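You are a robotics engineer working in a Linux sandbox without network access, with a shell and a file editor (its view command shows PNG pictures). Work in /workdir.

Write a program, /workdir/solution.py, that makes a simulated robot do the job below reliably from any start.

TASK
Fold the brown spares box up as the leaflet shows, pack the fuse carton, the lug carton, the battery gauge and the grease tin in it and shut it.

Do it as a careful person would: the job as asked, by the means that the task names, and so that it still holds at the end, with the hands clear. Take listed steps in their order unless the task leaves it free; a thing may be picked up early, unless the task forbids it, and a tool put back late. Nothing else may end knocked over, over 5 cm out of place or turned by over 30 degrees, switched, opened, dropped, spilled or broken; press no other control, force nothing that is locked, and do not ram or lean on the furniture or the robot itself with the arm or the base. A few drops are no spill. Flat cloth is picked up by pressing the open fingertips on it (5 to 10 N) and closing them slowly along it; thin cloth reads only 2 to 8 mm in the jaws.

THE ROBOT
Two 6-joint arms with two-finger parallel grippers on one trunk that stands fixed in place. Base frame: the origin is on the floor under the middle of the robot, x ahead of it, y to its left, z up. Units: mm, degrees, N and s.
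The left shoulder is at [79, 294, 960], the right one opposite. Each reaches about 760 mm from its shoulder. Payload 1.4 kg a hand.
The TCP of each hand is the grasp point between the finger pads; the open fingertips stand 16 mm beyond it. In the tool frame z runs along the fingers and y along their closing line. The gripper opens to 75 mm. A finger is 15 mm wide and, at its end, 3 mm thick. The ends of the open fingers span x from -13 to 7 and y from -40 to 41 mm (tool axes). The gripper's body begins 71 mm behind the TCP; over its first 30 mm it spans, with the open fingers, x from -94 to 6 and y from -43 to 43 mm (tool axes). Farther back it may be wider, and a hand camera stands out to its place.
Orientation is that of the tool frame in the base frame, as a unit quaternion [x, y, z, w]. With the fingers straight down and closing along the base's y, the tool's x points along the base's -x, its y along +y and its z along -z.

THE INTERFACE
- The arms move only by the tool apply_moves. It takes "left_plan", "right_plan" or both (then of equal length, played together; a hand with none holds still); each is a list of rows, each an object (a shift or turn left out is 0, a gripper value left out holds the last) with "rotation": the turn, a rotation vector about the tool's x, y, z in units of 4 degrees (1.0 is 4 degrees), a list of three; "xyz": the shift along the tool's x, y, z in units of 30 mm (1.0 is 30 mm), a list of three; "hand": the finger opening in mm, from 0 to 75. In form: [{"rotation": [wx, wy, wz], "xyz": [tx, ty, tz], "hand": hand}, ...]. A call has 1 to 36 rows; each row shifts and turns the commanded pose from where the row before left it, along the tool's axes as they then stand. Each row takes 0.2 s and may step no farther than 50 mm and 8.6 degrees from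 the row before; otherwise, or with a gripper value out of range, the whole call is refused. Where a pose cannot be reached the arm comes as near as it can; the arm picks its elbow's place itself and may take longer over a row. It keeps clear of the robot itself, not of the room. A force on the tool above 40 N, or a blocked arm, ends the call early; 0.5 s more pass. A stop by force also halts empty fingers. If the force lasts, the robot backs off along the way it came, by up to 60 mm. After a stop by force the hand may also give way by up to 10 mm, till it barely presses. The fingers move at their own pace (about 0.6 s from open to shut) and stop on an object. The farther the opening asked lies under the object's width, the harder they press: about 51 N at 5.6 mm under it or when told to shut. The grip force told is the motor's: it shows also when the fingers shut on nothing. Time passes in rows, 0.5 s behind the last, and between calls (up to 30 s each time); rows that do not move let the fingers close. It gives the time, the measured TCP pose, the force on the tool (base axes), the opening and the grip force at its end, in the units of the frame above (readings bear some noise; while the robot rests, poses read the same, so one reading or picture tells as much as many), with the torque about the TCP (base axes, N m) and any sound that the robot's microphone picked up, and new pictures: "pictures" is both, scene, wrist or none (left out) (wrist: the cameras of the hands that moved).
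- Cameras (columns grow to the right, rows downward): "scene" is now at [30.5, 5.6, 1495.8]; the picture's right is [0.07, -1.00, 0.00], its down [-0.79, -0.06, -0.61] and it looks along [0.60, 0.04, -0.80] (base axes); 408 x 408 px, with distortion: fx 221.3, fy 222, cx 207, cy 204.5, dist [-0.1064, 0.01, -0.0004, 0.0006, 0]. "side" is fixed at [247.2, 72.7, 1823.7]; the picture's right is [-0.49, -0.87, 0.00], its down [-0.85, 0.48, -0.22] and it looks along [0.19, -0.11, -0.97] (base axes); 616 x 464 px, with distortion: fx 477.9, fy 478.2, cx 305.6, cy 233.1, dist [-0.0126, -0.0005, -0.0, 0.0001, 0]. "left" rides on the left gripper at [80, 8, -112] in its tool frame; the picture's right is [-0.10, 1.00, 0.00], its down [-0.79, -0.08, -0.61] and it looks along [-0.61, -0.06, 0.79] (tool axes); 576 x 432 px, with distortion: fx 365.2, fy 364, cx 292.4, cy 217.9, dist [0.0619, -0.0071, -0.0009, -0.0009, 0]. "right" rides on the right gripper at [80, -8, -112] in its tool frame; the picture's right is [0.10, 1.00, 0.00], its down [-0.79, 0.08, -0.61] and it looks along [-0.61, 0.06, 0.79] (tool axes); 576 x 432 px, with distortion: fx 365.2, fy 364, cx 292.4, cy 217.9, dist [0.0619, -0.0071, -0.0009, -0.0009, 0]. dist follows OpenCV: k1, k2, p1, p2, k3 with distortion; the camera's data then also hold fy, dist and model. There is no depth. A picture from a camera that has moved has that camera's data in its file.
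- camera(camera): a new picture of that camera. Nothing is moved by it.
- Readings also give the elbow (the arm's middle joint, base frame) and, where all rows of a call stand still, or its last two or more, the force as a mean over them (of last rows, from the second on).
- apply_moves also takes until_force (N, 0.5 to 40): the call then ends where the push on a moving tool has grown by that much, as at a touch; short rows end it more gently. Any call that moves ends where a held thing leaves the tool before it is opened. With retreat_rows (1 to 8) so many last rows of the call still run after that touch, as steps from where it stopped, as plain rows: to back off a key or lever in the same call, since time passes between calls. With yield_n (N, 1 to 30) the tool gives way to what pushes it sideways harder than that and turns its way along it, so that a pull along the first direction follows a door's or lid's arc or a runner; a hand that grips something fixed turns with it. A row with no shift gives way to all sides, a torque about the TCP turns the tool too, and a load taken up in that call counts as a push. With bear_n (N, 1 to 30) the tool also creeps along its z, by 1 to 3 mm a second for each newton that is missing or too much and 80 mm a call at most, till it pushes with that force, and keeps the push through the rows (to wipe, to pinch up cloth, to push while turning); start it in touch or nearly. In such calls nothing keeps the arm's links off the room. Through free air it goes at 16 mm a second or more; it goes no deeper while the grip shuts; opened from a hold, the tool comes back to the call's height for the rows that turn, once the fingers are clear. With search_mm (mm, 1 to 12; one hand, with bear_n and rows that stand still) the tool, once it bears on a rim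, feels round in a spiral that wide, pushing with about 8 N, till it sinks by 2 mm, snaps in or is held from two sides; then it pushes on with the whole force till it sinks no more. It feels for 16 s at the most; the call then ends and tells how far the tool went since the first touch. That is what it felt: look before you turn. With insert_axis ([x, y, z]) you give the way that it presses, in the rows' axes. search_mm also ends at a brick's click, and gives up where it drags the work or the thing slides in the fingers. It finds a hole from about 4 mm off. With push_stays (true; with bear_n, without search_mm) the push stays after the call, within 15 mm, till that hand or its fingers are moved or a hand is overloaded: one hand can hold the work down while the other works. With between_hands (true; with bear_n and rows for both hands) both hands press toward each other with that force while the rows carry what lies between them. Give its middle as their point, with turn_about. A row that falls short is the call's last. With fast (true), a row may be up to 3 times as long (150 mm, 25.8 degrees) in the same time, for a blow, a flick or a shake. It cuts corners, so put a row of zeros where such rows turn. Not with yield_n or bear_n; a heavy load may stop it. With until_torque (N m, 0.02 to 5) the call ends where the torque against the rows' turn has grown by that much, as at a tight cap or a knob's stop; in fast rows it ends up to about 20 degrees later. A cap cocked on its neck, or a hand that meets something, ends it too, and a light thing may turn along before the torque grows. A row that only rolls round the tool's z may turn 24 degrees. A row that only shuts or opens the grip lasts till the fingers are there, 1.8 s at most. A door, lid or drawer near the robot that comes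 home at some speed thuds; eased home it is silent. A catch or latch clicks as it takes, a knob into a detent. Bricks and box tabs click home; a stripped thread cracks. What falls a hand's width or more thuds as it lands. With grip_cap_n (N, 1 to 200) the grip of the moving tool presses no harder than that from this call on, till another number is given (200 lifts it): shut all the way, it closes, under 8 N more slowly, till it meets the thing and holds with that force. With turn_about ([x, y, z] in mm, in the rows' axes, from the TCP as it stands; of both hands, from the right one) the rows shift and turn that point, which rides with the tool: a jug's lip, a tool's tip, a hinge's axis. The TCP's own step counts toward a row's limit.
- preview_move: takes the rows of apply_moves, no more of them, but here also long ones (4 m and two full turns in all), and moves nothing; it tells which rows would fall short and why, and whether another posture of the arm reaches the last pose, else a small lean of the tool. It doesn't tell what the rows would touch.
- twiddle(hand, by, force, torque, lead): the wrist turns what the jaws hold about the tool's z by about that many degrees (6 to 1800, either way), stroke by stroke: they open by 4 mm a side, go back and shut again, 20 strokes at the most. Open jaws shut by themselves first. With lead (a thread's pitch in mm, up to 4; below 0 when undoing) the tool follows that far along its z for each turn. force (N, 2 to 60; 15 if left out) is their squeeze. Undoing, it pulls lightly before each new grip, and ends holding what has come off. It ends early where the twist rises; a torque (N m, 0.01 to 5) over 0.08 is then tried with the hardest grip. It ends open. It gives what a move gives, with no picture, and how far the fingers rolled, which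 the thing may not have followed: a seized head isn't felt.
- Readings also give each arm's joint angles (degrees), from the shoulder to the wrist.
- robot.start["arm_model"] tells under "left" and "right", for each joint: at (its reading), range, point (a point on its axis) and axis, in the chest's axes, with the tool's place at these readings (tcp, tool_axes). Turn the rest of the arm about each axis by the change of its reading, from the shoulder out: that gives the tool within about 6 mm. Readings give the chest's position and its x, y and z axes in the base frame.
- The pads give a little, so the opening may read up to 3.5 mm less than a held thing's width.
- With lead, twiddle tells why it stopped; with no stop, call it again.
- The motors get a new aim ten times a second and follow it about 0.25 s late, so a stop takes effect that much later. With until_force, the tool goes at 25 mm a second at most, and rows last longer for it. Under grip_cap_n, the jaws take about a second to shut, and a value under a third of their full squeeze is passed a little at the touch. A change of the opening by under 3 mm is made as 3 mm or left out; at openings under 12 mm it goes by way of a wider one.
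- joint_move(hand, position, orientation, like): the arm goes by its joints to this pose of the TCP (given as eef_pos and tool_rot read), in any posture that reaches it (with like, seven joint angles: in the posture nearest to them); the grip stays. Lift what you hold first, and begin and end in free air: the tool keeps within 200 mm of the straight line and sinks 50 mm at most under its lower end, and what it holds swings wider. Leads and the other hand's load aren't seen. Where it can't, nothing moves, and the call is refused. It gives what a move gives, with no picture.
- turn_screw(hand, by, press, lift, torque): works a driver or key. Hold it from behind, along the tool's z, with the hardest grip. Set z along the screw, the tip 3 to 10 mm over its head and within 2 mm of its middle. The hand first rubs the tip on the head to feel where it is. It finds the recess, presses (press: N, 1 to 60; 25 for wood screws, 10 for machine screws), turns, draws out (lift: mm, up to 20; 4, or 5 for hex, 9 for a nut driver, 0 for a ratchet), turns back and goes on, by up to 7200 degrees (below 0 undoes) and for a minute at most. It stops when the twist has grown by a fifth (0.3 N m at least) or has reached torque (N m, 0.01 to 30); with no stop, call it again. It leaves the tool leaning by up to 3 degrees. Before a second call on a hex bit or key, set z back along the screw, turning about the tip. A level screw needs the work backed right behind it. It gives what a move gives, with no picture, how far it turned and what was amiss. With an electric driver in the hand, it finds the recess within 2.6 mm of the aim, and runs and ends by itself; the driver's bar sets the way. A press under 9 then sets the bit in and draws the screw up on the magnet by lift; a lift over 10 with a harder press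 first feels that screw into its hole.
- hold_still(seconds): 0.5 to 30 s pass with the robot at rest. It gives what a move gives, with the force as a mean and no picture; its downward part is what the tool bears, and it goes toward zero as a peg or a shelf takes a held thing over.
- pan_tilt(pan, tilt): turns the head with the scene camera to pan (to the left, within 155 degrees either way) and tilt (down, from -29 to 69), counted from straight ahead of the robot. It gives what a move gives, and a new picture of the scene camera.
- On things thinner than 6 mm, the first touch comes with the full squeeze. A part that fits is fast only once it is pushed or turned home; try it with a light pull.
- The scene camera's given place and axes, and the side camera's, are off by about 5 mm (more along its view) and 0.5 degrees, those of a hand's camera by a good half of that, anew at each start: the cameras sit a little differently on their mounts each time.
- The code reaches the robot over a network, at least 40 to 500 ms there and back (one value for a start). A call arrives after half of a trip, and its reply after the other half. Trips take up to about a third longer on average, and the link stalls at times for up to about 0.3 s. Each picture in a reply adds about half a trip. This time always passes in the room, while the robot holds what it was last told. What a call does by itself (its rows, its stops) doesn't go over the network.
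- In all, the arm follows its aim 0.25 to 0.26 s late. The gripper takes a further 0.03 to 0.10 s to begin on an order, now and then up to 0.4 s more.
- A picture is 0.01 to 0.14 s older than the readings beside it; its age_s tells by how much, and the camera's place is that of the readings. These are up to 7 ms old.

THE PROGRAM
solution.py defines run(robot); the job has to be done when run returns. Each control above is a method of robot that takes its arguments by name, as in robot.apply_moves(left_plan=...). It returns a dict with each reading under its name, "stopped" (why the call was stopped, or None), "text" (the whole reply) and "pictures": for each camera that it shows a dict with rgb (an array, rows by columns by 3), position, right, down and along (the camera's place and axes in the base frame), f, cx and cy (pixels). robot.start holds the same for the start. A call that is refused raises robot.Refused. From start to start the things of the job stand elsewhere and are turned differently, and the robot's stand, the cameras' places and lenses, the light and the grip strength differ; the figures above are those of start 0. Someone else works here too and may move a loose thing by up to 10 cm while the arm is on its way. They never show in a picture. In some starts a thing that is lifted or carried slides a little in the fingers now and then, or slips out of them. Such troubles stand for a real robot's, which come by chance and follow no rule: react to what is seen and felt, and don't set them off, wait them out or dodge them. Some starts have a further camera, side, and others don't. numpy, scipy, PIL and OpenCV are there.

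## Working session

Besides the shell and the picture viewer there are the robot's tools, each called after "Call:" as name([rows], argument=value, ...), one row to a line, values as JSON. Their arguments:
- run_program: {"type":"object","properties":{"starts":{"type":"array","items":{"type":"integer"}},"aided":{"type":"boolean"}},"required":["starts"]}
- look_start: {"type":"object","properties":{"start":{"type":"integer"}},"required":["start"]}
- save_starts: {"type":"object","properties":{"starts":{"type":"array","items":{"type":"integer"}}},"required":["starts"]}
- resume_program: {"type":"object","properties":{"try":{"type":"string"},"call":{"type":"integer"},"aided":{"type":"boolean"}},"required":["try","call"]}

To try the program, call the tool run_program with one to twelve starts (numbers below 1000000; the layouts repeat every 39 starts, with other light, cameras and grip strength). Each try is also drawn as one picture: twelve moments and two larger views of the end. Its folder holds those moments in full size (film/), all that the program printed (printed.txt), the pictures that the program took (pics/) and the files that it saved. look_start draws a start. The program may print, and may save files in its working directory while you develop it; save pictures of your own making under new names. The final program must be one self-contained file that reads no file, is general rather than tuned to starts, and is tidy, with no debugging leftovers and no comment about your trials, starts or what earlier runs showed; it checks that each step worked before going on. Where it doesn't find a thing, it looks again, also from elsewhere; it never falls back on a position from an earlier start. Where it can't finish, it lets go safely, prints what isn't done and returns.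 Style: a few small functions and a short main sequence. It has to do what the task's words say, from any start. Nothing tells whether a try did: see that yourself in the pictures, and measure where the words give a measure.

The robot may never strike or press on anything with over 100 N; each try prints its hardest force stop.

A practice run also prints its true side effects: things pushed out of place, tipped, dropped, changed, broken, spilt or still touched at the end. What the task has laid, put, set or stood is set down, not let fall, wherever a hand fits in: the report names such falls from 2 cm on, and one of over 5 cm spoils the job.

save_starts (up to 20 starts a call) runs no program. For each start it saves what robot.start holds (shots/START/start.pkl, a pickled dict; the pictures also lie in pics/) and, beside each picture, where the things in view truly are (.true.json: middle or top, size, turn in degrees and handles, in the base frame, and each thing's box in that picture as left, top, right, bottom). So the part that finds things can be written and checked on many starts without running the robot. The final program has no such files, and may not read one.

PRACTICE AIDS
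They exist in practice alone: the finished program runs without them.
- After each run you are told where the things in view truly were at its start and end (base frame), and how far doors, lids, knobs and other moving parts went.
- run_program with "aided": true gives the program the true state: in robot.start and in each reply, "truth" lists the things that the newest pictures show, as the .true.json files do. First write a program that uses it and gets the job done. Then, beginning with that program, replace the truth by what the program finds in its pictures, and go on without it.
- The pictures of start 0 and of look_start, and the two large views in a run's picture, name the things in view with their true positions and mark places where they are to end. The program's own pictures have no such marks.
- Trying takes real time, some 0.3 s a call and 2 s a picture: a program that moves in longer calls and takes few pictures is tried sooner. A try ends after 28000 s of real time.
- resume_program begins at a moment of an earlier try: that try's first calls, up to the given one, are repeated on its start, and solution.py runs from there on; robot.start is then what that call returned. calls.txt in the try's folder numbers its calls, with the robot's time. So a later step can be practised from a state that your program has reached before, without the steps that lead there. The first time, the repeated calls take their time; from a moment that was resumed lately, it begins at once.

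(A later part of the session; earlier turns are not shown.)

```bash
cd /workdir; for s in 8 12 17; do echo "=== $s"; dev/p 300 064_start$s | grep -v '^ File\|^ *[~^]*$' | tail -70; done
```

```text
=== 8
 S[422,78,-37]table 238.0 [706.2 129.6 740. ] 0.58
left 12 0.88 off [-0.4 -0.6 -0.2 2.9 -0.1 1. ] mount [ 4.8 -2. -1.2 0.3 -0.3 0. ] [16. 2.2 -0.9] res [1.6 1.5 2.3 0.8 0.4 0.2]
right 12 0.53 off [-0.3 -0.9 -0.3 1.1 -1.2 -2.2] mount [ 3.2 -0.1 -3.7 0. 0. 0.1] [ 3. 6. -2.7] res [1.9 0.9 1.7 0.3 0.5 0.1]
 S[]
60 t163 DO lifting the left side l [24 -1] [] !!67 stopped in row 10 (left hand): the force on the tool passed its limit at 42 N (the readings are from again: a move was cut short: stopped in row 10 (left hand): the force on the tool passed its limit at 42 N (the readings are from after the stop); t
72 t189 TOW l [473. 103. 743.] [-68. 41. 0.] S[389,101,-35]
79 t212 DO lifting the right side l [0 1] [] [] [] [rs=4] [392,99,-35 rs=6] [rs=24] S[]
128 t320 DO lifting the right side l [0 1] [] [rs=33] [rs=71] S[]
150 t372 DO lifting the left side l [0 1] [] [395,100,-36 ls=27] [398,99,-36 ls=38] [ls=67] S[]
181 t437 DO folding the right side r [118 -30 -15 1] [] [rfe=-30 rbe=-31 rs=90] S[]
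195 t498 DO folding the left side r [-118 0 15 -1] [] [402,97,-36 lfe=-28 lbe=-28 ls=89] S[]
211 t564 DO folding the left back ear l [-123 108 75 -1] [ 60. -100. 3.] [] [lbe=85] S[]
231 t639 ASIDE battery gauge [ 448. -384. 0.] look_at [-4. -1. 0.] 0.86 again: the battery gauge is not in the fingers S[]
241 t673 ASIDE battery gauge [ 448. -384. 0.] look_at [-4. -1. -1.] 0.87 S[]
255 t711 SLIDE l -1 [400. 56. -6.] [] [404,52,-6] S[]
266 t739 DO folding the right front ear r [ 123 -108 75 1] [-60. 170. 3.] [] [rfe=85] S[]
286 t816 DO folding the left front ear l [-123 -116 -105 1] [ 60. -100. 3.] [] [lfe=85 ls=87] S[]
306 t898 DO folding the right back ear l [123 108 -75 -1] [ -60. -100. 3.] [] [rbe=86] S[]
326 t978 DO lifting the top r [24 -1] [] [404,46,-6] [403,40,-6] [401,33,-6] [399,26,-6 wt=6] [399,20,-6 rs=92] S[]
375 t1071 DO lifting the top r [24 -1] [] [398,16,-5] [wt=9] [397,26,-5] [] [397,31,-4 wt=13] S[]
424 t1164 DO rolling the front wall over r [ 0 -1 0] [-0. 62. 3.] [] *click [iw=99 wt=80 fw=90 rfe=90 lfe=90 rs=90 ls=90] S[]
448 t1238 DO lifting the right wing l [0 1] [] [rw=2] [rw=5] [395,33,-3] [rw=8] [392,34,-3] S[]
497 t1344 DO lifting the right wing l [0 1] [] [388,34,-2] [385,33,-2] [] [378,33,0] [rw=11] S[]
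546 t1448 DO lifting the right wing l [0 1] [] [373,32,1] [rw=28] [rw=40] S[]
577 t1513 DO lifting the flap l [0 1] [] [372,29,2 flap=5] [374,26,2] [flap=8] [flap=10] [374,23,1 flap=26] S[]
626 t1614 DO lifting the flap l [0 1] [] [flap=39] S[]
639 t1639 DO folding the right wing l [111 181 0 -1] [] [383,25,1 rw=92] S[]
653 t1696 SLIDE r 1 [340. -11. -29.] [] [339,-14,-29 rs=92] S[]
664 t1730 DO lifting the left wing l [0 1] [] [lw=7] [lw=25] [lw=37] S[]
695 t1794 DO folding the left wing r [-111 181 30 -1] [] [339,-9,-28 lw=91] S[]
711 t1861 DO raising the lid l [ 0 287 15 -1] [45. -0. 3.] [] [rbe=88 lbe=87 bw=18 flap=47] S[]
729 t1913 SLIDE r 1 [340. 32. 2.] [] [344,30,2 rs=90] S[]
740 t1953 DO raising the back wall l [0 1 0] [ 0. -10. 3.] [] [rbe=90 lid=8] S[lbe=90 bw=40]
754 t1997 DO packing the fuse carton l [180 0] look_at [-2. 2. -1.] 1.00 [] held [-0. -4. -0.] 0.60 44.5 packed [-2. -2. 0.] 1.00 S[]
773 t2046 DO packing the lug carton l [180 0] look_at [-0. 1. -1.] 0.98 [] held [ 1. -1. 0.] 0.54 47.6 packed [-4. -5. -1.] 1.00 S[]
792 t2096 DO packing the battery gauge r [ 90 -15] look_at [-5. -6. 0.] 0.87 [] held [-4. 1. -1.] 0.33 57.5 packed [4. 3. 3.] 0.68 S[]
811 t2142 DO packing the grease tin r [ 0 -15] look_at [-4. -2. 0.] 0.92 [] held [ 0. -4. 0.] 0.42 48.6 packed [4. 0. 0.] 0.62 S[]
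830 t2191 DO shutting the lid l [0 1 0] [-32. -20. 22.] [] !!839 right hand out of reach, approached as far as the arm can: row 3 (row 3: the arm would meet the othe again: a move was cut short: out of reach S[bw=42 lid=15]
847 t2237 DO shutting the lid l [0 1 0] [-32. -20. 22.] [] !!855 right hand out of reach, approached as far as the arm can: row 2 (row 2: the arm would meet the othe again: a move was cut short: out of reach S[]
864 t2283 DO shutting the lid l [0 1 0] [-32. -20. 22.] [] !!872 right hand out of reach, approached as far as the arm can: row 3 (row 3: the arm would meet the othe again: a move was cut short: out of reach S[lid=17]
880 t2328 DO shutting the lid l [0 1 0] [-32. -20. 22.]Traceback (most recent call last):
 try: trial(Counted(robot))
 work(w,tasks); print(); show(w,'end',full=True)
 advance(world, pending)
 note(world, move)
 assert count[k]<(22 if k=='other' else 4)
AssertionError
=== 12
 S[452,-10,160]table 238.0 [645.6 19.9 740. ] 0.77
left 12 0.53 off [-0.4 -1.1 -0.2 1.7 -0.1 -3.2] mount [-1.1 1.7 -1.3 0.2 0.2 0.1] [13.3 6.6 -3.7] res [1.4 0.4 2.1 0.2 0.3 0.1]
right 12 0.49 off [-0.3 -0.7 -0.7 0.7 -1.4 -0.2] mount [ 1.5 -0.2 -1.2 0.1 0.1 -0.3] [ 0.7 5.5 -1.9] res [1.9 1.2 1.8 0.6 0.2 0.1]
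 S[]
62 t158 TOW r [437. -52. 743.] [-52. 67. 0.] S[406,48,162]
69 t180 DO lifting the right side l [24 1] [] [rs=9] [rs=26] [rs=37] [412,45,161 rs=65] S[]
109 t256 DO folding the right side r [118 0 30 -1] [] [rfe=-31 rbe=-31 rs=90] S[]
123 t315 SLIDE l 1 [400. 43. 176.] [] [391,42,176] S[]
134 t342 DO lifting the left side l [-24 -1] [] !!141 stopped in row 10 (left hand): the arm was blocked (hand on something outside); the commanded pose i again: a move was cut short: stopped in row 10 (left hand): the arm was blocked (hand on something outside); the commanded pose is now the measur
146 t368 DO lifting the left side l [-24 -1] [ls=6] !!153 stopped in row 10 (left hand): the arm was blocked (hand on something outside); the commanded pose i again: a move was cut short: stopped in row 10 (left hand): the arm was blocked (hand on something outside); the commanded pose is now the me
158 t394 DO lifting the left side l [-24 -1] [ls=20] !!165 stopped in row 10 (left hand): the arm was blocked (hand on something outside); the commanded pose i again: a move was cut short: stopped in row 10 (left hand): the arm was blocked (hand on something outside); the commanded pose is now the m
170 t421 DO lifting the left side l [-24 -1] Traceback (most recent call last):
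 try: trial(Counted(robot))
 work(w,tasks); print(); show(w,'end',full=True)
 advance(world, pending)
 note(world, move)
 assert count[k]<(22 if k=='other' else 4)
AssertionError
=== 17
 S[521,92,-166]table 374.0 [819.3 86.9 740. ] 0.88
left 12 0.39 off [-0.7 -0.5 -0.8 1.4 2.4 0.5] mount [-2.7 2.4 2.3 -0.2 -0. -0.1] [ 6.1 -1.7 -1.9] res [1.5 0.9 0.6 0.2 0.4 0.2]
right 12 0.69 off [-0.7 -0.8 -0.1 1.9 1.5 -0. ] mount [ 1.1 1.8 -0.6 -0.3 0. -0.3] [13.9 0.2 0.2] res [1.5 1.3 1. 0.5 0.5 0.2]
 S[]
63 t178 TOW l [503. 41. 743.] [-65. 65. 0.] S[471,148,-168]
70 t202 TOW l [480. 104. 743.] [-35. 27. 0.] S[445,168,-168]
77 t223 DO lifting the left side l [-24 -1] [] !!84 stopped in row 10 (left hand): the arm was blocked; the commanded pose is now the measured one again: a move was cut short: stopped in row 10 (left hand): the arm was blocked; the commanded pose is now the measured one S[]
89 t252 DO lifting the left side l [-24 -1] [ls=10] !!96 stopped in row 10 (left hand): the arm was blocked (hand on something outside); the commanded pose i again: a move was cut short: stopped in row 10 (left hand): the arm was blocked (hand on something outside); the commanded pose is now the mea
101 t280 DO lifting the left side l [-24 -1] [ls=22] [446,171,-168 ls=36] [ls=68] S[]
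123 t328 DO folding the left side l [-118 -30 0 1] [] [439,169,-167 lfe=-28 lbe=-28 ls=89] S[]
137 t385 SLIDE l -1 [436. -19. -47.] [] [434,-26,-48] S[]
148 t419 DO lifting the right side r [24 -1] [] [437,-28,-47 rs=11] !!164 stopped in row 7 (right hand): the force on the tool passed its limit at 40 N (the readings are from again: a move was cut short: stopped in row 7 (right hand): the force on the tool passed its limit at 40 N (the readings are 
169 t464 DO lifting the right side r [24 -1] [rs=13] [435,-23,-47 rs=28] [434,-20,-48 rs=40] [432,-16,-48 rs=67] S[]
200 t532 DO folding the right side r [118 0 -15 1] [] [rfe=-31 rbe=-31 rs=90] S[]
214 t592 DO folding the left front ear l [-123 -116 -105 1] [ 60. -100. 3.] [] [435,-14,-48 lfe=85] S[]
234 t672 DO folding the left back ear l [-122 112 90 -1] [ 60. -100. 3.] [] [lbe=86] S[]
254 t747 SLIDE l -1 [496. 14. 12.] [] [499,14,12] S[]
265 t781 SLIDE l 1 [456. 14. 12.] [] [449,14,12 rs=87] S[]
276 t811 DO folding the right back ear l [123 108 -75 -1] [ -60. -100. 3.] [] [rbe=84] S[]
296 t888 SLIDE l 1 [436. 17. -2.] [] [430,16,-2] S[]
307 t920 SLIDE r 1 [436. -33. -17.] [] [435,-35,-17 rs=89] S[]
318 t951 DO folding the right front ear r [ 123 -108 75 1] [-60. 170. 3.] [] [rfe=85] S[]
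338 t1028 DO lifting the top r [ 0 -1] [] [434,-39,-17 rfe=92 rs=92] [432,-45,-17 wt=2] [433,-49,-17 wt=4] [432,-52,-17] [] S[]
387 t1122 DO lifting the top r [-24 -1] [] [rs=86] [rs=82] [430,-55,-16] [427,-59,-16 rs=79] [424,-63,-17 wt=6] S[]
436 t1218 DO folding the right side r [118 0 -15 1] [] [416,-56,-16 rs=89] S[]
450 t1279 DO lifting the top r [-24 -1] [] [413,-57,-16 rs=81] [] [412,-62,-16] [409,-65,-16 wt=9 rs=79] [407,-69,-16] S[]
499 t1373 DO folding the right side r [118 0 -15 1] [] [400,-65,-15 rs=89] S[]
513 t1433 SLIDE r 1 [516. -50. -15.] [] [517,-52,-15] S[]
524 t1467 DO lifting the top r [24 -1] Traceback (most recent call last):
 try: trial(Counted(robot))
 work(w,tasks); print(); show(w,'end',full=True)
 advance(world, pending)
 note(world, move)
 assert count[k]<(22 if k=='other' else 4)
AssertionError
```

```bash
cd /workdir; cat src/a_geom.py src/b_arm.py src/c_box.py
```

```text
import itertools
import re
from functools import partial

import cv2
import numpy as np
from scipy.optimize import least_squares
from scipy.spatial.transform import Rotation

# ---------------------------------------------------------------- geometry

TABLE = 740.0
EX, EY, EZ = np.eye(3)
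ZERO = np.zeros(3)
DOWN = np.diag([-1.0, 1.0, -1.0])


class Trouble(Exception):
    """A step that could not be done."""


def vec(*v):
    return np.array(v, float)


def norm(v):
    return np.sqrt(dot(v, v))


def unit(v):
    return v / (norm(v)[..., None] + 1e-12)


def dot(a, b):
    return np.einsum('...i,...i->...', a, b)


def cross(a, b):
    return a[..., (1, 2, 0)] * b[..., (2, 0, 1)] - a[..., (2, 0, 1)] * b[..., (1, 2, 0)]


def apply(R, v):
    return dot(R, np.asarray(v)[..., None, :])


def least(*values):
    return np.min(np.broadcast_arrays(*values), axis=0)


def sind(a):
    return np.sin(np.radians(a))


def cosd(a):
    return np.cos(np.radians(a))


def wrap(angle):
    return (angle + 180) % 360 - 180


def turned(w):
    """Rotation matrix of a rotation vector in degrees."""
    w = np.radians(np.asarray(w, float))
    if w.ndim == 1:
        return cv2.Rodrigues(w)[0]
    return Rotation.from_rotvec(w.reshape(-1, 3)).as_matrix().reshape(w.shape + (3,))


def turn_of(R):
    return np.degrees(Rotation.from_matrix(R).as_rotvec())


def frame(z, x):
    z = unit(np.asarray(z, float))
    x = unit(x - np.dot(x, z) * z)
    return np.c_[x, cross(z, x), z]


# ---------------------------------------------------------------- arm model
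# Joints: yaw, shoulder, elbow, wrist pitch, wrist yaw, roll (degrees, alike for both arms).
# These functions also take whole arrays of poses.

UPPER, FORE, CRANK = 263.9, 252.2, 13.8
LOWEST, HIGHEST = vec(-110, -60, 22, -88, -88, -118), vec(110, 118, 172, 88, 88, 118)
STIFFNESS = np.radians(vec(80, 80, 80, 10, 10, 10))
FRICTION = vec(.25, .83, .58, .43, .47, .4)
MASSES = np.triu(np.tile(vec(0, 1.47, .98, .47, .4, .65), (6, 1)))


def chain(root, q):
    """TCP place and axes, and each joint's place and axis."""
    yaw, lift, elbow, pitch, swing, roll = (q[..., i, None] for i in range(6))
    out, n = cosd(yaw) * EX + sind(yaw) * EY, cosd(yaw) * EY - sind(yaw) * EX
    upper, fore, d = (sind(a) * out + cosd(a) * EZ for a in (lift, lift + elbow - CRANK, lift + elbow + pitch))
    points = root + np.stack([0 * d, 20 * out, UPPER * upper, FORE * fore, 74 * d, 0 * d], -2).cumsum(-2)
    z, x0 = cosd(swing) * d + sind(swing) * n, cross(n, d)
    x = cosd(roll) * x0 + sind(roll) * cross(z, x0)
    return (points[..., 4, :] + 166 * z + 44.5 * x, np.stack([x, cross(z, x), z], -1), points,
            np.stack([EZ + 0 * n, n, n, n, -x0, z], -2))


def joints(root, p, R):
    """Joint angles for a TCP pose; out of reach, the elbow's angle goes on below its limit."""
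    x, z = R[..., 0], R[..., 2]
    w = p - 44.5 * x - 166 * z - root
    out = unit(w * (1, 1, 0))
    n = cross(EZ, out)
    d = unit(z - dot(z, n)[..., None] * n)
    r, h, x0 = dot(w - 74 * d, out) - 20, w[..., 2] - 74 * d[..., 2], cross(n, d)
    bend = (r * r + h * h - UPPER ** 2 - FORE ** 2) / (2 * UPPER * FORE)
    elbow = np.arccos(np.clip(bend, -1, 1)) - np.clip(bend - 1, 0, 1)
    lift = np.arctan2(r, h) - np.arctan2(FORE * np.sin(elbow), UPPER + FORE * np.cos(elbow))
    pitch = np.arctan2(dot(d, out), d[..., 2]) % (2 * np.pi)
    q = [np.arctan2(out[..., 1], out[..., 0]), lift, elbow, pitch - lift - elbow,
         np.arcsin(np.clip(dot(z, n), -1, 1)), np.arctan2(dot(x, cross(z, x0)), dot(x, x0))]
    return np.degrees(np.stack(q, -1)) + vec(0, 0, CRANK, -CRANK, 0, 0)


def joint_margin(q):
    return (np.minimum(q - LOWEST, HIGHEST - q) * vec(1, 1, .6, 1, 1, 1)).min(-1)


def weight_torque(links):
    _, R, P, axes = links
    centres = np.concatenate([P[..., :1, :], (P[..., 1:4, :] + P[..., 2:5, :]) / 2,
                              P[..., 4:, :] + vec(10, 75)[:, None] * R[..., None, :, 2]], -2)
    return 9.81e-3 * cross(MASSES @ centres - MASSES.sum(1)[:, None] * P, axes)[..., 2]


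def finger_balls():
    """One finger as balls (x, y outward from its pad, z, radius) in the tool frame."""
    balls = []
    for z, x0, x1, thick in ((13, -2, 3, 3), (0, -10, 3, 5), (-15, -19, 2, 8), (-32, -32, 0, 13),
                             (-48, -52, -2, 18), (-64, -84, -4, 22)):
        for x in np.linspace(x0, x1, max(2, int((x1 - x0) / 12) + 1)):
            r = thick * (1 - .6 * (x1 - x) / (x1 - x0 + 20)) / 2
            balls.append((x, r, z, r + 1))
    return np.array(balls)


FINGERS = np.vstack([finger_balls(), finger_balls() * vec(1, -1, 1, 1)])
PALM = np.array([(x, y, -82, 15) for x in (-82, -57, -32, -7) for y in (-32, 0, 32)]
                + [(-44.5, 0, z, 31) for z in (-110, -135, -160)]
                + [(80, 0, -112, 22), (50, 0, -114, 9), (25, 0, -115, 9), (0, 0, -116, 9), (-85, 0, -112, 20)])
HAND = np.vstack([FINGERS, PALM])
HAND_OUTLINE = np.array([(3, 2, 13, 3), (3, -2, 13, 3), (-82, 32, -82, 15), (-82, -32, -82, 15), (-7, 32, -82, 15),
                         (-7, -32, -82, 15), (80, 0, -112, 22)])


def with_radii(centres, radii):
    return np.concatenate([centres, np.broadcast_to(radii, centres.shape[:-1])[..., None]], -1)


def hand_balls(p, R, opening, hand=HAND):
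    spread = (np.sign(hand[:, 1]) * (hand[:, 2] > -70))[:, None] * EY * np.asarray(opening)[..., None, None] / 2
    return with_radii(p[..., None, :] + (hand[:, :3] + spread) @ np.swapaxes(R, -1, -2), hand[:, 3])


def arm_balls(links, opening, hand=HAND):
    """The hand, wrist and forearm as balls (x, y, z, radius)."""
    p, R, P, axes = links
    elbow, pitch, swing, m = P[..., 2, :], P[..., 3, :], P[..., 4, :], axes[..., 4, :]
    rest = [swing, swing + 40 * m, swing + 55 * m, pitch + 35 * m + (swing - pitch) / 3]
    rest += [pitch + (elbow - pitch) * t for t in ((0, .2, .4, .6, .8, 1) if hand is HAND else (0,))]
    radii = ([33, 33, 32, 28] + [38] * 6)[:len(rest)]
    return np.concatenate([hand_balls(p, R, opening, hand), with_radii(np.stack(rest, -2), radii)], -2)


def gap(balls, others):
    """How far each set of balls keeps from one other set."""
    a, b = balls[..., :3], others.reshape(-1, 4)
    far = np.sqrt(np.abs(dot(a, a)[..., None] + dot(b[:, :3], b[:, :3]) - 2 * a @ b[:, :3].T))
    return ((far - b[:, 3]).min(-1, initial=999) - balls[..., 3]).min(-1)


def trunk_gap(balls):
    ahead, over = np.maximum(balls[..., 0] - 160, 0), np.maximum(abs(balls[..., 2] - 875) - 25, 0)
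    return (np.hypot(ahead, over) - balls[..., 3]).min(-1)
# ---------------------------------------------------------------- arm control

TIP = vec(3, 0, 16)
FLEX = vec(0, .06, .2, .26, .25, .25)
BACKLASH = vec(.13, .07, .02, .05, .04, .07)
ROOTS = {'left': vec(60, 300, 960), 'right': vec(60, -300, 960)}
STILL = dict(xyz=[0, 0, 0])


class Step:
    """A true tool pose with its opening, and the force and moment (N m) that the tool is to exert there."""

    def __init__(self, p, R, opening, force=ZERO, moment=ZERO):
        self.p, self.R, self.opening, self.force, self.moment = self.parts = p, R, opening, force, moment

    def __getitem__(self, index):
        return Step(*(part[index] for part in self.parts))

    def tip(self, finger=0):
        """The end of one finger (-1 or 1 along the tool's y), or the middle between them."""
        return self.p + self.R @ (TIP + finger * (self.opening / 2 + HALF) * EY)

    def but(self, shift=ZERO, opening=None):
        """The step without its load, shifted or opened otherwise."""
        return Step(self.p + shift, self.R, self.opening if opening is None else opening)

    def pushing(self, force, at=None, moment=ZERO):
        lever = ((self.tip() if at is None else at) - self.p) / 1000
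        return Step(self.p, self.R, self.opening, self.force + force, self.moment + moment + cross(lever, force))


def stack(steps):
    return Step(*(np.array(part, float) for part in zip(*(step.parts for step in steps))))


def with_tip(point, R, opening, finger=0):
    return Step(point - Step(ZERO, R, opening).tip(finger), R, opening)


class Arm:
    """One arm, driven in true poses: its joint offsets, give and friction are allowed for."""

    def __init__(self, robot, side):
        self.robot, self.side, self.root = robot, side, ROOTS[side]
        self.offset, self.flex, self.mount = np.zeros(6), FLEX.copy(), np.zeros(6)
        self.droop, self.slack = np.zeros(6), np.zeros(6)
        self.home = Step(self.root * vec(0, 1.6, 1) + vec(250, 0, 20), DOWN, 75)
        self.read(robot.start)
        self.rebase()
        self.told, self.grip, self.gains = min(self.width, 75.0), 0, 1
        view = View(robot.start['pictures'][side])
        self.camera = self.R.T @ view.R, self.R.T @ (view.t - self.p)

    def read(self, reply):
        self.reply, self.p = reply, np.array(reply[self.side + '_eef_pos'])
        self.R = Rotation.from_quat(reply[self.side + '_tool_rot']).as_matrix()
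        self.width = reply[self.side + '_gripper_width']
        self.q = joints(ROOTS[self.side], self.p, self.R)

    def rebase(self):
        """Carry on from the measured pose, as the robot does after a stop."""
        self.sent, self.aim, self.wish, self.torque = (self.p, self.R), self.q, self.q, np.zeros(6)
        self.step = self.pose()

    def joint_error(self, q, torque, slack):
        load = weight_torque(chain(ZERO, q)) - .55 * torque
        return self.offset + self.flex * load + .07 * np.tanh(load / .1) - BACKLASH * slack

    def pose(self):
        return Step(*chain(self.root, self.q + self.joint_error(self.q, self.torque, self.slack))[:2], self.width)

    def angles(self, step):
        return joints(self.root, step.p, step.R)

    def load(self, step):
        p, _, points, axes = chain(self.root, self.angles(step))
        return dot(axes, cross(p[..., None, :] - points, step.force[..., None, :]) / 1000 + step.moment[..., None, :])

    def aims(self, step):
        """The joint angles that the motors are told for a step."""
        q, torque = self.angles(step), self.load(step)
        return q - self.joint_error(q, torque, 0) + torque / STIFFNESS

    def balls(self, step, hand=HAND):
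        return arm_balls(chain(self.root, self.angles(step)), step.opening, hand)

    def aimed_balls(self, step):
        """Where the robot believes that it is sending the arm."""
        return arm_balls(chain(ROOTS[self.side], self.aims(step)), step.opening)

    def rows(self, q, torque, opening):
        """Rows that bring the true joint angles to q while the joints exert this torque."""
        wish = q - self.joint_error(q, torque, 0)
        aim = wish + torque / STIFFNESS
        self.slack = np.clip(self.slack + (aim - self.aim) / .1, -1, 1)
        self.aim, self.torque, self.wish = aim, torque, wish + BACKLASH * self.slack
        told = np.clip(aim + (FRICTION + BACKLASH) * self.slack - self.droop, LOWEST + .5, HIGHEST - .5)
        (p0, R0), (p, R) = self.sent, chain(ROOTS[self.side], told)[:2]
        self.sent, w = (p, R), turn_of(R0.T @ R)
        if self.grip:
            self.told = 0.0
        elif abs(opening - self.told) >= 3.05:
            self.told = float(np.clip(opening, 0, 75))
        n = int(max(norm(p - p0) / 48, norm(w) / 8.4)) + 1
        return [dict(xyz=((R0 @ turned(w * i / n)).T @ (p - p0) / n / 30).tolist(), rotation=(w / n / 4).tolist(),
                     hand=self.told) for i in range(n)]

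    def plan(self, step, pace):
        """Rows along a straight line to a step; pace is in mm a row."""
        a, self.step, rows = self.step, step, []
        w, t0, t1 = turn_of(step.R @ a.R.T), self.torque, self.load(step)
        n = int(max(norm(step.tip() - a.tip()), 4.5 * norm(w), 3 * abs(t1 - t0).max()) / pace) + 1
        for s in np.arange(1, n + 1) / n:
            between = with_tip(a.tip() + s * (step.tip() - a.tip()), turned(s * w) @ a.R, 0)
            rows += self.rows(self.angles(between), t0 + s * (t1 - t0), a.opening + s * (step.opening - a.opening))
        return rows

    def go(self, *steps, pace=12):
        play({self: steps}, pace)

    def wait(self, rows=4):
        self.go(*[self.step] * rows)


def send(plans):
    """Play rows for one or both arms and let them come to rest; gives the row at which card left the jaws, if any."""
    robot, count = next(iter(plans)).robot, max(map(len, plans.values())) + 2
    for i in range(0, count, 36):
        n = min(36, count - i)
        rows = {arm.side + '_plan': (r[i:i + n] + [STILL] * n)[:n] for arm, r in plans.items()}
        try:
            reply = robot.apply_moves(pictures='none', grip_cap_n=max(arm.grip for arm in plans) or 200, **rows)
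            ended = reply['stopped'] or 'out of reach' in reply['text'] and 'out of reach'
        except robot.Refused as refusal:
            reply, ended = robot.hold_still(seconds=.5), str(refusal)
        for arm in next(iter(plans)).pair:
            arm.read(reply)
            if ended:
                arm.rebase()
        slipped = ended and re.search(r'row (\d+).*left the tool', ended)
        if slipped:
            return i + int(slipped[1])
        if ended:
            raise Trouble('a move was cut short: ' + ended)


def play(paths, pace=12):
    """Move arms through their steps, in time with each other."""
    for _ in range(3):
        plans, ends = {arm: [] for arm in paths}, []
        for steps in zip(*paths.values()):
            for arm, step in zip(paths, steps):
                plans[arm] += arm.plan(step, pace)
            ends.append(max(map(len, plans.values())))
            for rows in plans.values():
                rows += [STILL] * (ends[-1] - len(rows))
        held = {other: other.step for other in arm.pair if other not in paths}
        stop = send(plans)
        if not stop:
            return
        for other, step in held.items():
            send({other: other.plan(step, 6)})
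        paths = {arm: steps[np.searchsorted(ends[:-1], stop):] for arm, steps in paths.items()}
# ---------------------------------------------------------------- the box
# Box frame: origin on the table under the middle of the base, lid toward +y, front wall toward -y.

HALF = 1.5


def make_panels():
    """name: (parent, hinge point, hinge axis, outline when flat, the outline's cut edges)"""
    def both(*pts):
        return list(pts) + [(-x, y) for x, y in pts[::-1]]
    panels = {
        'base': (None, (0, 0), (1, 0), both((96.5, -76.5), (96.5, 76.5)), []),
        'front': ('base', (0, -76.5), (-1, 0), both((96.5, -124.7), (96.5, -76.5)), [0, 2]),
        'top': ('front', (0, -124.7), (-1, 0), both((92.9, -131.4), (92.9, -124.7)), [0, 2]),
        'inner': ('top', (0, -131.4), (-1, 0), both((90, -178), (92.8, -131.4)), [0, 2, 3]),
        'back': ('base', (0, 76.5), (1, 0), both((96, 76.5), (96, 124.6)), [0, 2]),
        'lid': ('back', (0, 124.6), (1, 0), both((92, 124.6), (92, 267.6)), []),
        'flap': ('lid', (0, 267.6), (1, 0), both((86, 267.6), (75, 307)), [0, 1, 2])}
    for s in (1, -1):
        for name, parent, hinge, axis, outline, cut in (
                ('side', 'base', (96.5, 0), (0, -s), [(96.5, -73.3), (144.5, -73.3), (144.5, 73.3), (96.5, 73.3)], [1]),
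                ('front ear', ('side', s), (120, -73.3), (-1, 0),
                 [(99.5, -133.5), (132, -133.5), (142.5, -115), (142.5, -73.3), (99.5, -73.3)], [0, 1, 2, 4]),
                ('back ear', ('side', s), (120, 73.3), (1, 0),
                 [(99.5, 73.3), (142.5, 73.3), (142.5, 109), (132, 127.5), (99.5, 127.5)], [1, 2, 3, 4]),
                ('wing', 'lid', (92, 211), (0, -s),
                 [(92, 130.5), (103.5, 135.5), (115, 146), (124.3, 160.8), (131, 176), (131, 246), (92, 260)],
                 [0, 1, 2, 3, 4, 5])):
            panels[name, s] = (parent, (s * hinge[0], hinge[1]), axis, [(s * x, y) for x, y in outline], cut)
    return {name: (parent, vec(*hinge, HALF), vec(*axis, 0), np.array([(x, y, HALF) for x, y in outline]), cut)
            for name, (parent, hinge, axis, outline, cut) in panels.items()}


PANELS = make_panels()
AREAS = {name: cv2.contourArea(panel[3][:, :2].astype(np.float32)) for name, panel in PANELS.items()}


def lineage(name):
    """A panel and those that it hangs on."""
    return [name] + lineage(PANELS[name][0]) if name else []


def title(name):
    return name if isinstance(name, str) else ('right ' if name[1] > 0 else 'left ') + name[0]


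def make_edges(step=4):
    """Points along the cut edges: panel number, place and outward direction."""
    found = []
    for k, (name, (_, _, _, outline, cut)) in enumerate(PANELS.items()):
        for i in cut:
            a, b = outline[i], outline[(i + 1) % len(outline)]
            length, d = np.linalg.norm(b - a), unit(b - a)
            out = cross(d, EZ) * np.sign(cross(d, EZ) @ (a - outline.mean(0)))
            n = max(1, int((length - 3) / step))
            for p in a + d * (1.5 + (np.arange(n)[:, None] + .5) / n * (length - 3)):
                tab = abs(abs(p[0]) - 52.5) if name == 'inner' and i == 3 else 99
                if not 15.5 < tab < 19.5:
                    found.append((k, *(p + out * 2.7 * (tab < 16)), *out))
    for s in (1, -1):
        for x in np.arange(37, 70, step):
            found += [(0, s * x, -73.5, HALF, 0, 1, 0), (0, s * x, -68.5, HALF, 0, -1, 0)]
        found += [(0, s * 34, -71, HALF, s, 0, 0), (0, s * 72, -71, HALF, -s, 0, 0)]
    found = np.array(found)
    return found[:, 0].astype(int), found[:, 1:4], found[:, 4:]


EDGE_PANEL, EDGE_AT, EDGE_OUT = make_edges()


class Box:
    """Where the box lies and how far each crease is folded (degrees)."""

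    def __init__(self, x, y, yaw, angles=()):
        self.x, self.y, self.yaw = self.place = x, y, yaw
        self.t, self.R = vec(x, y, TABLE), turned(yaw * EZ)
        self.angles = {**dict.fromkeys(PANELS, 0), **dict(angles)}
        self.frames = {None: (self.R, self.t)}
        for name, (parent, hinge, axis, _, _) in PANELS.items():
            Q, (R, t) = turned(axis * self.angles[name]), self.frames[parent]
            self.frames[name] = (R @ Q, t + R @ (hinge - Q @ hinge))
        del self.frames[None]

    def moved(self, x, y, yaw):
        return Box(x, y, yaw, self.angles)

    def bent(self, angles):
        return Box(*self.place, {**self.angles, **angles})

    def at(self, x, y, z=0, panel='base'):
        """Where a point of the flat blank now is."""
        R, t = self.frames[panel]
        return t + R @ vec(x, y, z)

    def spots(self, places):
        """Points on top of the base, or of what lies on it."""
        return np.array([self.at(*place) + 2 * HALF * EZ for place in places])

    def way(self, x, y, z=0, panel='base'):
        return self.frames[panel][0] @ vec(x, y, z)

    def outline(self, name):
        R, t = self.frames[name]
        return PANELS[name][3] @ R.T + t

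    def flat(self):
        """The panels that lie on the table."""
        return [name for name in PANELS if self.outline(name)[:, 2].max() < TABLE + 9]

    def handles(self):
        """The sides that stand high enough to be taken by their faces."""
        return [('side', s) for s in (1, -1) if self.angles['side', s] > 42]

    def corners(self):
        return np.vstack([self.outline(name) for name in PANELS])

    def edges(self):
        R, t = (np.array(a)[EDGE_PANEL] for a in zip(*self.frames.values()))
        return apply(R, EDGE_AT) + t, apply(R, EDGE_OUT), R[:, :, 2]

    def gap(self, balls, skip=()):
        """How far each set of balls (x, y, z, radius) keeps from the card."""
        found = np.full(balls.shape[:-2], 999.)
        for name, (R, t) in self.frames.items():
            if name not in skip:
                outline, flat = PANELS[name][3], (balls[..., :3] - t) @ R
                far = norm(flat - flat.clip(outline.min(0), outline.max(0)))
                found = np.minimum(found, (far - balls[..., 3]).min(-1, initial=999) - HALF)
        return found
```

```bash
cd /workdir; cat src/f_plan.py src/g_move.py src/h_cal.py
```

```text
# ---------------------------------------------------------------- planning: which arm, which way, and where the box has to lie

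PRESS_TILTS, PRESS_TURNS = map(np.array, zip(*(
    (tilt, frame(turned(az * EZ) @ vec(sind(tilt), 0, -cosd(tilt)), turned(roll * EZ) @ EX))
    for tilt in (0, 15, 30, 45) for az in range(0, 360, 45 if tilt else 360) for roll in range(0, 360, 45))))
ENOUGH, AMPLE = 5, 18


class Task:
    """One thing to do to the box. Its ways are (cost, way); path gives a way's key steps."""
    touches, after, hold, held = (), (), 0, None

    def ready(self, box):
        return all(task.done(box) for task in self.after)

    def swept(self, box):
        """The box as it comes nearest to the hand that holds it down."""
        return box

    def limits(self):
        """The most room that each arm and way can have, wherever the box lies."""
        return 30

    def footing(self, way):
        """Points of the box frame that have to lie on the table."""
        return [(0, 0)]


def arm_room(world, arm, steps, hand=HAND_OUTLINE, items=None):
    """How far an arm keeps from its joints' limits, its trunk, the table, the leaflet and the items at each step."""
    balls, items = arm.balls(steps, hand), world.item_balls() if items is None else items
    low = np.where(balls[..., 3] > 14, balls[..., 2] - balls[..., 3] - (balls[..., 3] > 25) * 15, np.inf).min(-1)
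    return least(2 * joint_margin(arm.aims(steps)) + 2, trunk_gap(balls) - 18, 3 * (low - TABLE) + 3,
                 world.table.leaflet_gap(balls) - 10, 2 * gap(balls, items) + 10, 30)


def placed(places, points, free=False):
    """Box frame points, or free vectors, for each of many places (x, y, yaw) of the box."""
    moved = np.einsum('pij,...j->p...i', turned(places[:, 2:] * EZ), points)
    return moved if free else moved + (places * (1, 1, 0)).reshape((-1,) + (1,) * (points.ndim - 1) + (3,))


def unplaced(places, balls):
    """Each place's set of balls in the frame of the box that lies there."""
    return with_radii((balls[..., :3] - (places * (1, 1, 0))[:, None]) @ turned(places[:, 2:] * EZ), balls[..., 3])


def way_rooms(world, task, places):
    """The room that each place, arm and way leaves for a task, and what the ways cost."""
    box, ready = world.box.moved(0, 0, 0), task.ready(world.box)
    steps = stack([stack(task.path(box, way)) for _, way in task.ways])
    fixed = 3 * box.gap(hand_balls(*steps.parts[:3]), task.touches).min(-1) + 12 if ready else 30
    footing = placed(places, np.array([[(x, y, 0) for x, y in task.footing(way)] for _, way in task.ways]))
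    fixed = np.minimum(fixed, footing[..., 0].min(-1) - world.table.edge)
    steps = Step(placed(places, steps.p), placed(places, steps.R.swapaxes(-1, -2), True).swapaxes(-1, -2),
                 np.broadcast_to(steps.opening, (len(places),) + steps.opening.shape),
                 placed(places, steps.force, True), placed(places, steps.moment, True))
    rooms = np.full((len(places), 2, len(task.ways)), -99.)
    for i, arm in enumerate(world.arms):
        near = np.nonzero((fixed > 0) & (joint_margin(arm.angles(steps)).min(-1) > -3))
        if len(near[0]):
            wrist = arm.balls(steps[near], HAND_OUTLINE)[:, :, len(HAND_OUTLINE):].reshape(len(near[0]), -1, 4)
            rooms[:, i][near] = least(fixed[near], arm_room(world, arm, steps[near]).min(-1),
                                      2 * box.gap(unplaced(places[near[0]], wrist), box.flat()))
    return np.minimum(rooms, task.limits()), np.array([cost for cost, _ in task.ways])


def presses(world, arm, box, tips, force, items=None):
    """Steps with which a shut hand can press on these points, their room and their cost."""
    spot, turn = np.indices((len(tips), len(PRESS_TURNS))).reshape(2, -1)
    R, force = PRESS_TURNS[turn], np.tile(-force * EZ, (len(spot), 1))
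    steps = Step(tips[spot] - R @ TIP, R, 0. * spot, force, cross(R @ TIP, force) / 1000)
    near = (joint_margin(arm.angles(steps)) > 0) & (tips[spot, 0] > world.table.edge + 12)
    steps, cost = steps[near], (.15 * PRESS_TILTS[turn] + .5 * spot)[near]
    return steps, least(arm_room(world, arm, steps, items=items), arm_room(world, arm, steps.but(60 * EZ), items=items),
                        2 * box.gap(arm.balls(steps)[:, ::2], box.flat())), cost


def apart(arm, steps, other, other_steps):
    """The room between two arms, as they stand and as they are aimed."""
    return np.minimum(gap(arm.balls(steps), other.balls(other_steps)) - 12,
                      gap(arm.aimed_balls(steps), other.aimed_balls(other_steps)) - 20)


def best_hold(world, box, task, arm, way):
    """The best step for the other hand to hold the box down with, and its room."""
    holder, path = world.other(arm), stack(task.path(box, way)[:task.held])
    swept = task.swept(box)
    steps, room, cost = presses(world, holder, swept, box.spots(task.holds(way)), task.hold)
    room = np.minimum(room, gap(holder.balls(steps, HAND_OUTLINE), arm.balls(path, HAND_OUTLINE)) - 25)
    best = np.argsort(cost - room)[:25]
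    if not len(best):
        return None, -99
    room = least(room[best], apart(holder, steps[best], arm, path), 2 * swept.gap(holder.balls(steps[best]), box.flat()))
    k = np.argmax(room - cost[best] * (room > ENOUGH))
    return steps[best[k]], room[k]


def best_plan(world, box, task, need):
    """(arm, way, hold) to do a task with where this box lies, or None."""
    rooms, costs = way_rooms(world, task, vec(*box.place)[None])
    order = np.argsort((costs - rooms[0]).ravel())
    for i, k in [ik for ik in zip(*np.unravel_index(order, rooms[0].shape)) if rooms[0][ik] >= need][:4]:
        arm, way = world.arms[i], task.ways[k][1]
        hold, room = best_hold(world, box, task, arm, way) if task.hold else (None, need)
        if room >= need:
            return arm, way, hold


def lying_room(world, places):
    """For places of the box: the room to the leaflet, to the table's edge and the trunk, and to each loose item."""
    box = world.box.moved(0, 0, 0)
    corners = placed(places, box.corners())
    weight = placed(places, np.average([box.outline(n).mean(0) for n in PANELS], 0, [AREAS[n] for n in PANELS]))
    firm = least(weight[:, 0] - 45, places[:, 0] - 55) - world.table.edge
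    clear = np.minimum(norm(corners[..., :2]).min(-1) - 130, trunk_gap(with_radii(corners, 20)))
    return (world.table.leaflet_gap(with_radii(corners, 25)), np.minimum(firm, clear),
            box.gap(unplaced(places, world.item_balls())[:, :, None]))


def slide_paths(world, start, places, count):
    """The box's way to each place, drawn back from the leaflet where need be."""
    paths = start + (places - start)[:, None] * np.linspace(0, 1, count)[:, None]
    back = np.minimum(lying_room(world, paths.reshape(-1, 3))[0], 0).reshape(-1, count)
    paths[:, 1:, 0] += 1.05 * back[:, 1:]
    return paths


def slide_rooms(world, start, places):
    """For slides to these places: whether the box stays on the table, and which items are in its way."""
    _, firm, items = lying_room(world, slide_paths(world, start, places, 7)[:, 1:].reshape(-1, 3))
    items = items.reshape(len(places), 6, len(world.items)) - vec(0, 0, 0, 0, 0, 40)[:, None]
    return firm.reshape(-1, 6).min(1) > -10, (items < 0).any(1)


def slide_length(start, places):
    return norm((places - start) * (1, 1, 4))


def open_places(world):
    """Places where the box can lie, and be slid on from."""
    box, edge = world.box, world.table.edge
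    places = np.array(list(itertools.product(np.arange(max(edge + 62, 260), min(edge + 340, 620), 20),
                                             np.arange(-225, 251, 50) + world.rng.uniform(0, 50),
                                             box.yaw + (np.arange(-180, 181, 15) if box.handles() else ZERO[:1]))))
    places = places[np.minimum(*lying_room(world, places)[:2]) > 5]
    if box.handles():
        grips = [way_rooms(world, Handle(name), places)[0] for name in box.handles()]
        places = places[np.max(grips, axis=(0, 2, 3)) > ENOUGH + 6]
    return places


def good_places(world, tasks, places):
    """Those of the places where a task that is due can be done, the ones that suit most tasks first."""
    box, start = world.box, vec(*world.box.place)
    rooms = np.array([way_rooms(world, task, places)[0].max((1, 2), initial=-99) for task in tasks])
    ready = np.array([task.ready(box) for task in tasks])
    score = np.where(ready, 1, .4) @ np.interp(rooms, (ENOUGH, AMPLE, 30), (0, 1, 1.1))
    score -= 1.5 * slide_rooms(world, start, places)[1].sum(1) + slide_length(start, places) / 500
    for need, count in ((AMPLE, 25), (ENOUGH + 4, 120)):
        fresh = (rooms[ready] >= need).any(0)
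        for _ in range(min(count, fresh.sum())):
            k = np.argmax(score + 99 * fresh)
            if fresh[k] and any(best_plan(world, box.moved(*places[k]), task, need * .7)
                                for task, room in zip(tasks, rooms[:, k]) if room >= need and task.ready(box)):
                yield places[k]
                fresh &= slide_length(places[k], places) > 110
            fresh[k] = False
# ---------------------------------------------------------------- moving the arms and the box

def route(world, arm, goal, wide):
    """Steps through free air to a goal, keeping wider of the box by so much."""
    other, start, end = world.other(arm), arm.angles(arm.step), arm.angles(goal)
    others = np.vstack([other.balls(other.step), other.aimed_balls(other.step)])
    count = int(abs((end - start) * vec(1, 1, 1, .5, .5, .4)).max() / 4) + 3
    s, rng, best = np.linspace(0, 1, count)[:, None], np.random.default_rng(0), (-99, None)
    for tries, spread in ((1, 0), (30, .6), (40, 1.2), (60, 2.2)):
        bends = spread * rng.normal(size=(2, tries, 1, 6)) * vec(8, 8, 8, 12, 12, 25)
        q = start + s * (end - start) + sind(180 * s) * (bends[0] + spread * vec(0, -8, -4, 10, 0, 0))
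        q += sind(360 * s) * bends[1] / 2
        openings = np.tile(arm.step.opening + s[:, 0] * (goal.opening - arm.step.opening), (tries, 1))
        steps = Step(*chain(arm.root, q)[:2], openings, 0 * q[..., :3], 0 * q[..., :3])
        balls = arm.balls(steps)
        room = least(arm_room(world, arm, steps, HAND), gap(balls, others) - 20, world.box.gap(balls) - 5 - wide,
                     (balls[..., 2] - balls[..., 3]).min(-1) - TABLE - 20 - wide)
        spare = room.min(1) - min(12, room[0, 0] - 2, room[0, -1] - 2)
        if spare.max() > best[0]:
            best = spare.max(), steps[spare.argmax()]
        if best[0] >= 0:
            break
    if best[0] < -10:
        raise Trouble('there is no free way for the %s arm' % arm.side)
    return [best[1][i] for i in range(1, count)]


def travel(world, arm, goal, wide=0):
    arm.go(*route(world, arm, goal, wide), pace=32 - .5 * wide)


def park(world, *arms):
    """Bring arms out of the way, and the robot's aim for them back in step with ours."""
    for arm in arms:
        if norm(arm.step.p - arm.home.p) > 10:
            travel(world, arm, arm.home)
        if abs(arm.q - arm.wish).max() > 2:
            arm.read(arm.robot.joint_move(hand=arm.side, position=arm.sent[0].tolist(),
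                                          orientation=Rotation.from_matrix(arm.sent[1]).as_quat().tolist()))


def press_down(world, arm, step):
    """Bring a shut hand down on the card."""
    travel(world, arm, step.but(60 * EZ))
    arm.go(step.but(6 * EZ), pace=15)
    arm.go(step.but(), step, pace=4)


def lift_off(arm):
    arm.go(arm.step.but(), arm.step.but(60 * EZ), pace=10)
# ---------------------------------------------------------------- calibration on the flat blank

def viewpoints(world, arm, count, tries=5000):
    """Varied poses from which the hand's camera sees much of the blank's outline."""
    rng, box, P = np.random.default_rng(0), world.box, world.box.edges()[0][::2]
    R = turned(turned(rng.uniform(0, 360, (tries, 1)) * EZ)[..., 0] * rng.uniform(0, 42, (tries, 1))) @ DOWN
    R = R @ turned(rng.uniform(0, 360, (tries, 1)) * EZ)
    p = box.t + rng.uniform((-170, -210, 80), (170, 330, 160), (tries, 3)) @ box.R.T
    steps = Step(p, R, np.full(tries, 75.), 0 * p, 0 * p)
    steps = steps[arm_room(world, arm, steps) > 22]
    Y = (P - (steps.p + steps.R @ arm.camera[1])[:, None]) @ steps.R @ arm.camera[0]
    seen = (abs(Y[..., 0]) < .72 * Y[..., 2]) & (abs(Y[..., 1] + .3 * Y[..., 2]) < .25 * Y[..., 2]) & (Y[..., 2] < 380)
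    balls, other = arm.balls(steps, HAND_OUTLINE), world.other(arm)
    free = ((balls[..., 2] - balls[..., 3]).min(-1) > TABLE + 55) & (gap(balls, other.balls(other.step)) > 70)
    found = [k for k in np.nonzero(free & (seen.sum(1) > 35))[0] if np.linalg.eigvalsh(np.cov(P[seen[k], :2].T))[0] > 400]
    if len(found) < count:
        raise Trouble('the blank is out of reach')
    steps, merit = steps[found], seen[found].sum(1) / 5
    q = arm.angles(steps) * vec(2, 2, 2, 1, 1, .6)
    far, chosen = norm(q[:, None] - q), [merit.argmax()]
    while len(chosen) < count:
        chosen.append(np.argmax(far[chosen].min(0) + merit))
    order = [chosen.pop(0)]
    while chosen:
        order.append(chosen.pop(np.argmin(far[order[-1], chosen])))
    return [steps[k] for k in order]


def sighting(view, box, rough):
    """A view's true pose, found from the flat blank, with its weight matrix; None if too little fits."""
    view.place()
    if rough:
        rough_match(view, box)
    count, H = fine_match(view, box)
    spread = np.linalg.inv(H) + np.diag(np.repeat((.6, .15), 3) ** 2)
    return (view, view.R, view.t, np.linalg.cholesky(np.linalg.inv(spread)).T) if count > 50 else None


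def adjust(arm, sightings, tips=None):
    """Fit an arm's joint offsets, give, camera mount and root to the sightings; gives the median misfit."""
    spread = np.r_[.7, 1, 1, 3, 3, 3, 0, .03, .05, .1, .1, 0, 3, 3, 3, .4, .4, .4, 12, 8, 5]

    def misfit(x):
        arm.offset, flex, arm.mount, shift = np.split(x * spread, (6, 12, 18))
        arm.flex, arm.root, r = FLEX + flex, ROOTS[arm.side] + shift, [x]
        for view, R, t, W in sightings:
            Q, p = view.modelled()
            r.append(W @ np.r_[p - t, turn_of(Q @ R.T)])
        if tips is not None:
            r.append((sightings[0][0].tip_pixels() - tips).ravel() / 1.2)
        return np.concatenate(r)
    x = least_squares(misfit, np.zeros(len(spread)), loss='soft_l1', f_scale=2, max_nfev=15).x
    return np.median(abs(misfit(x)[len(x):])) if sightings else np.inf


def calibrate(world, arm):
    """Learn where an arm truly is from its camera's views of the flat blank."""
    box, views, sightings, lags = world.box, [], [], []
    for step in viewpoints(world, arm, 12):
        travel(world, arm, step)
        views.append(HandView(arm))
        lags.append(arm.q - arm.wish + arm.droop)
        arm.droop = np.mean(lags, axis=0)
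        sightings += filter(None, [sighting(views[-1], box, rough=True)])
        adjust(arm, sightings)
        arm.step = Step(*chain(arm.root, arm.aim + arm.joint_error(arm.aim, 0, 0))[:2], 75)
    park(world, arm)
    for rough in (True, False):
        sightings = list(filter(None, (sighting(view, box, rough) for view in views)))
        misfit = adjust(arm, sightings, fingertips(views) if sightings else None)
    return sightings, misfit
```

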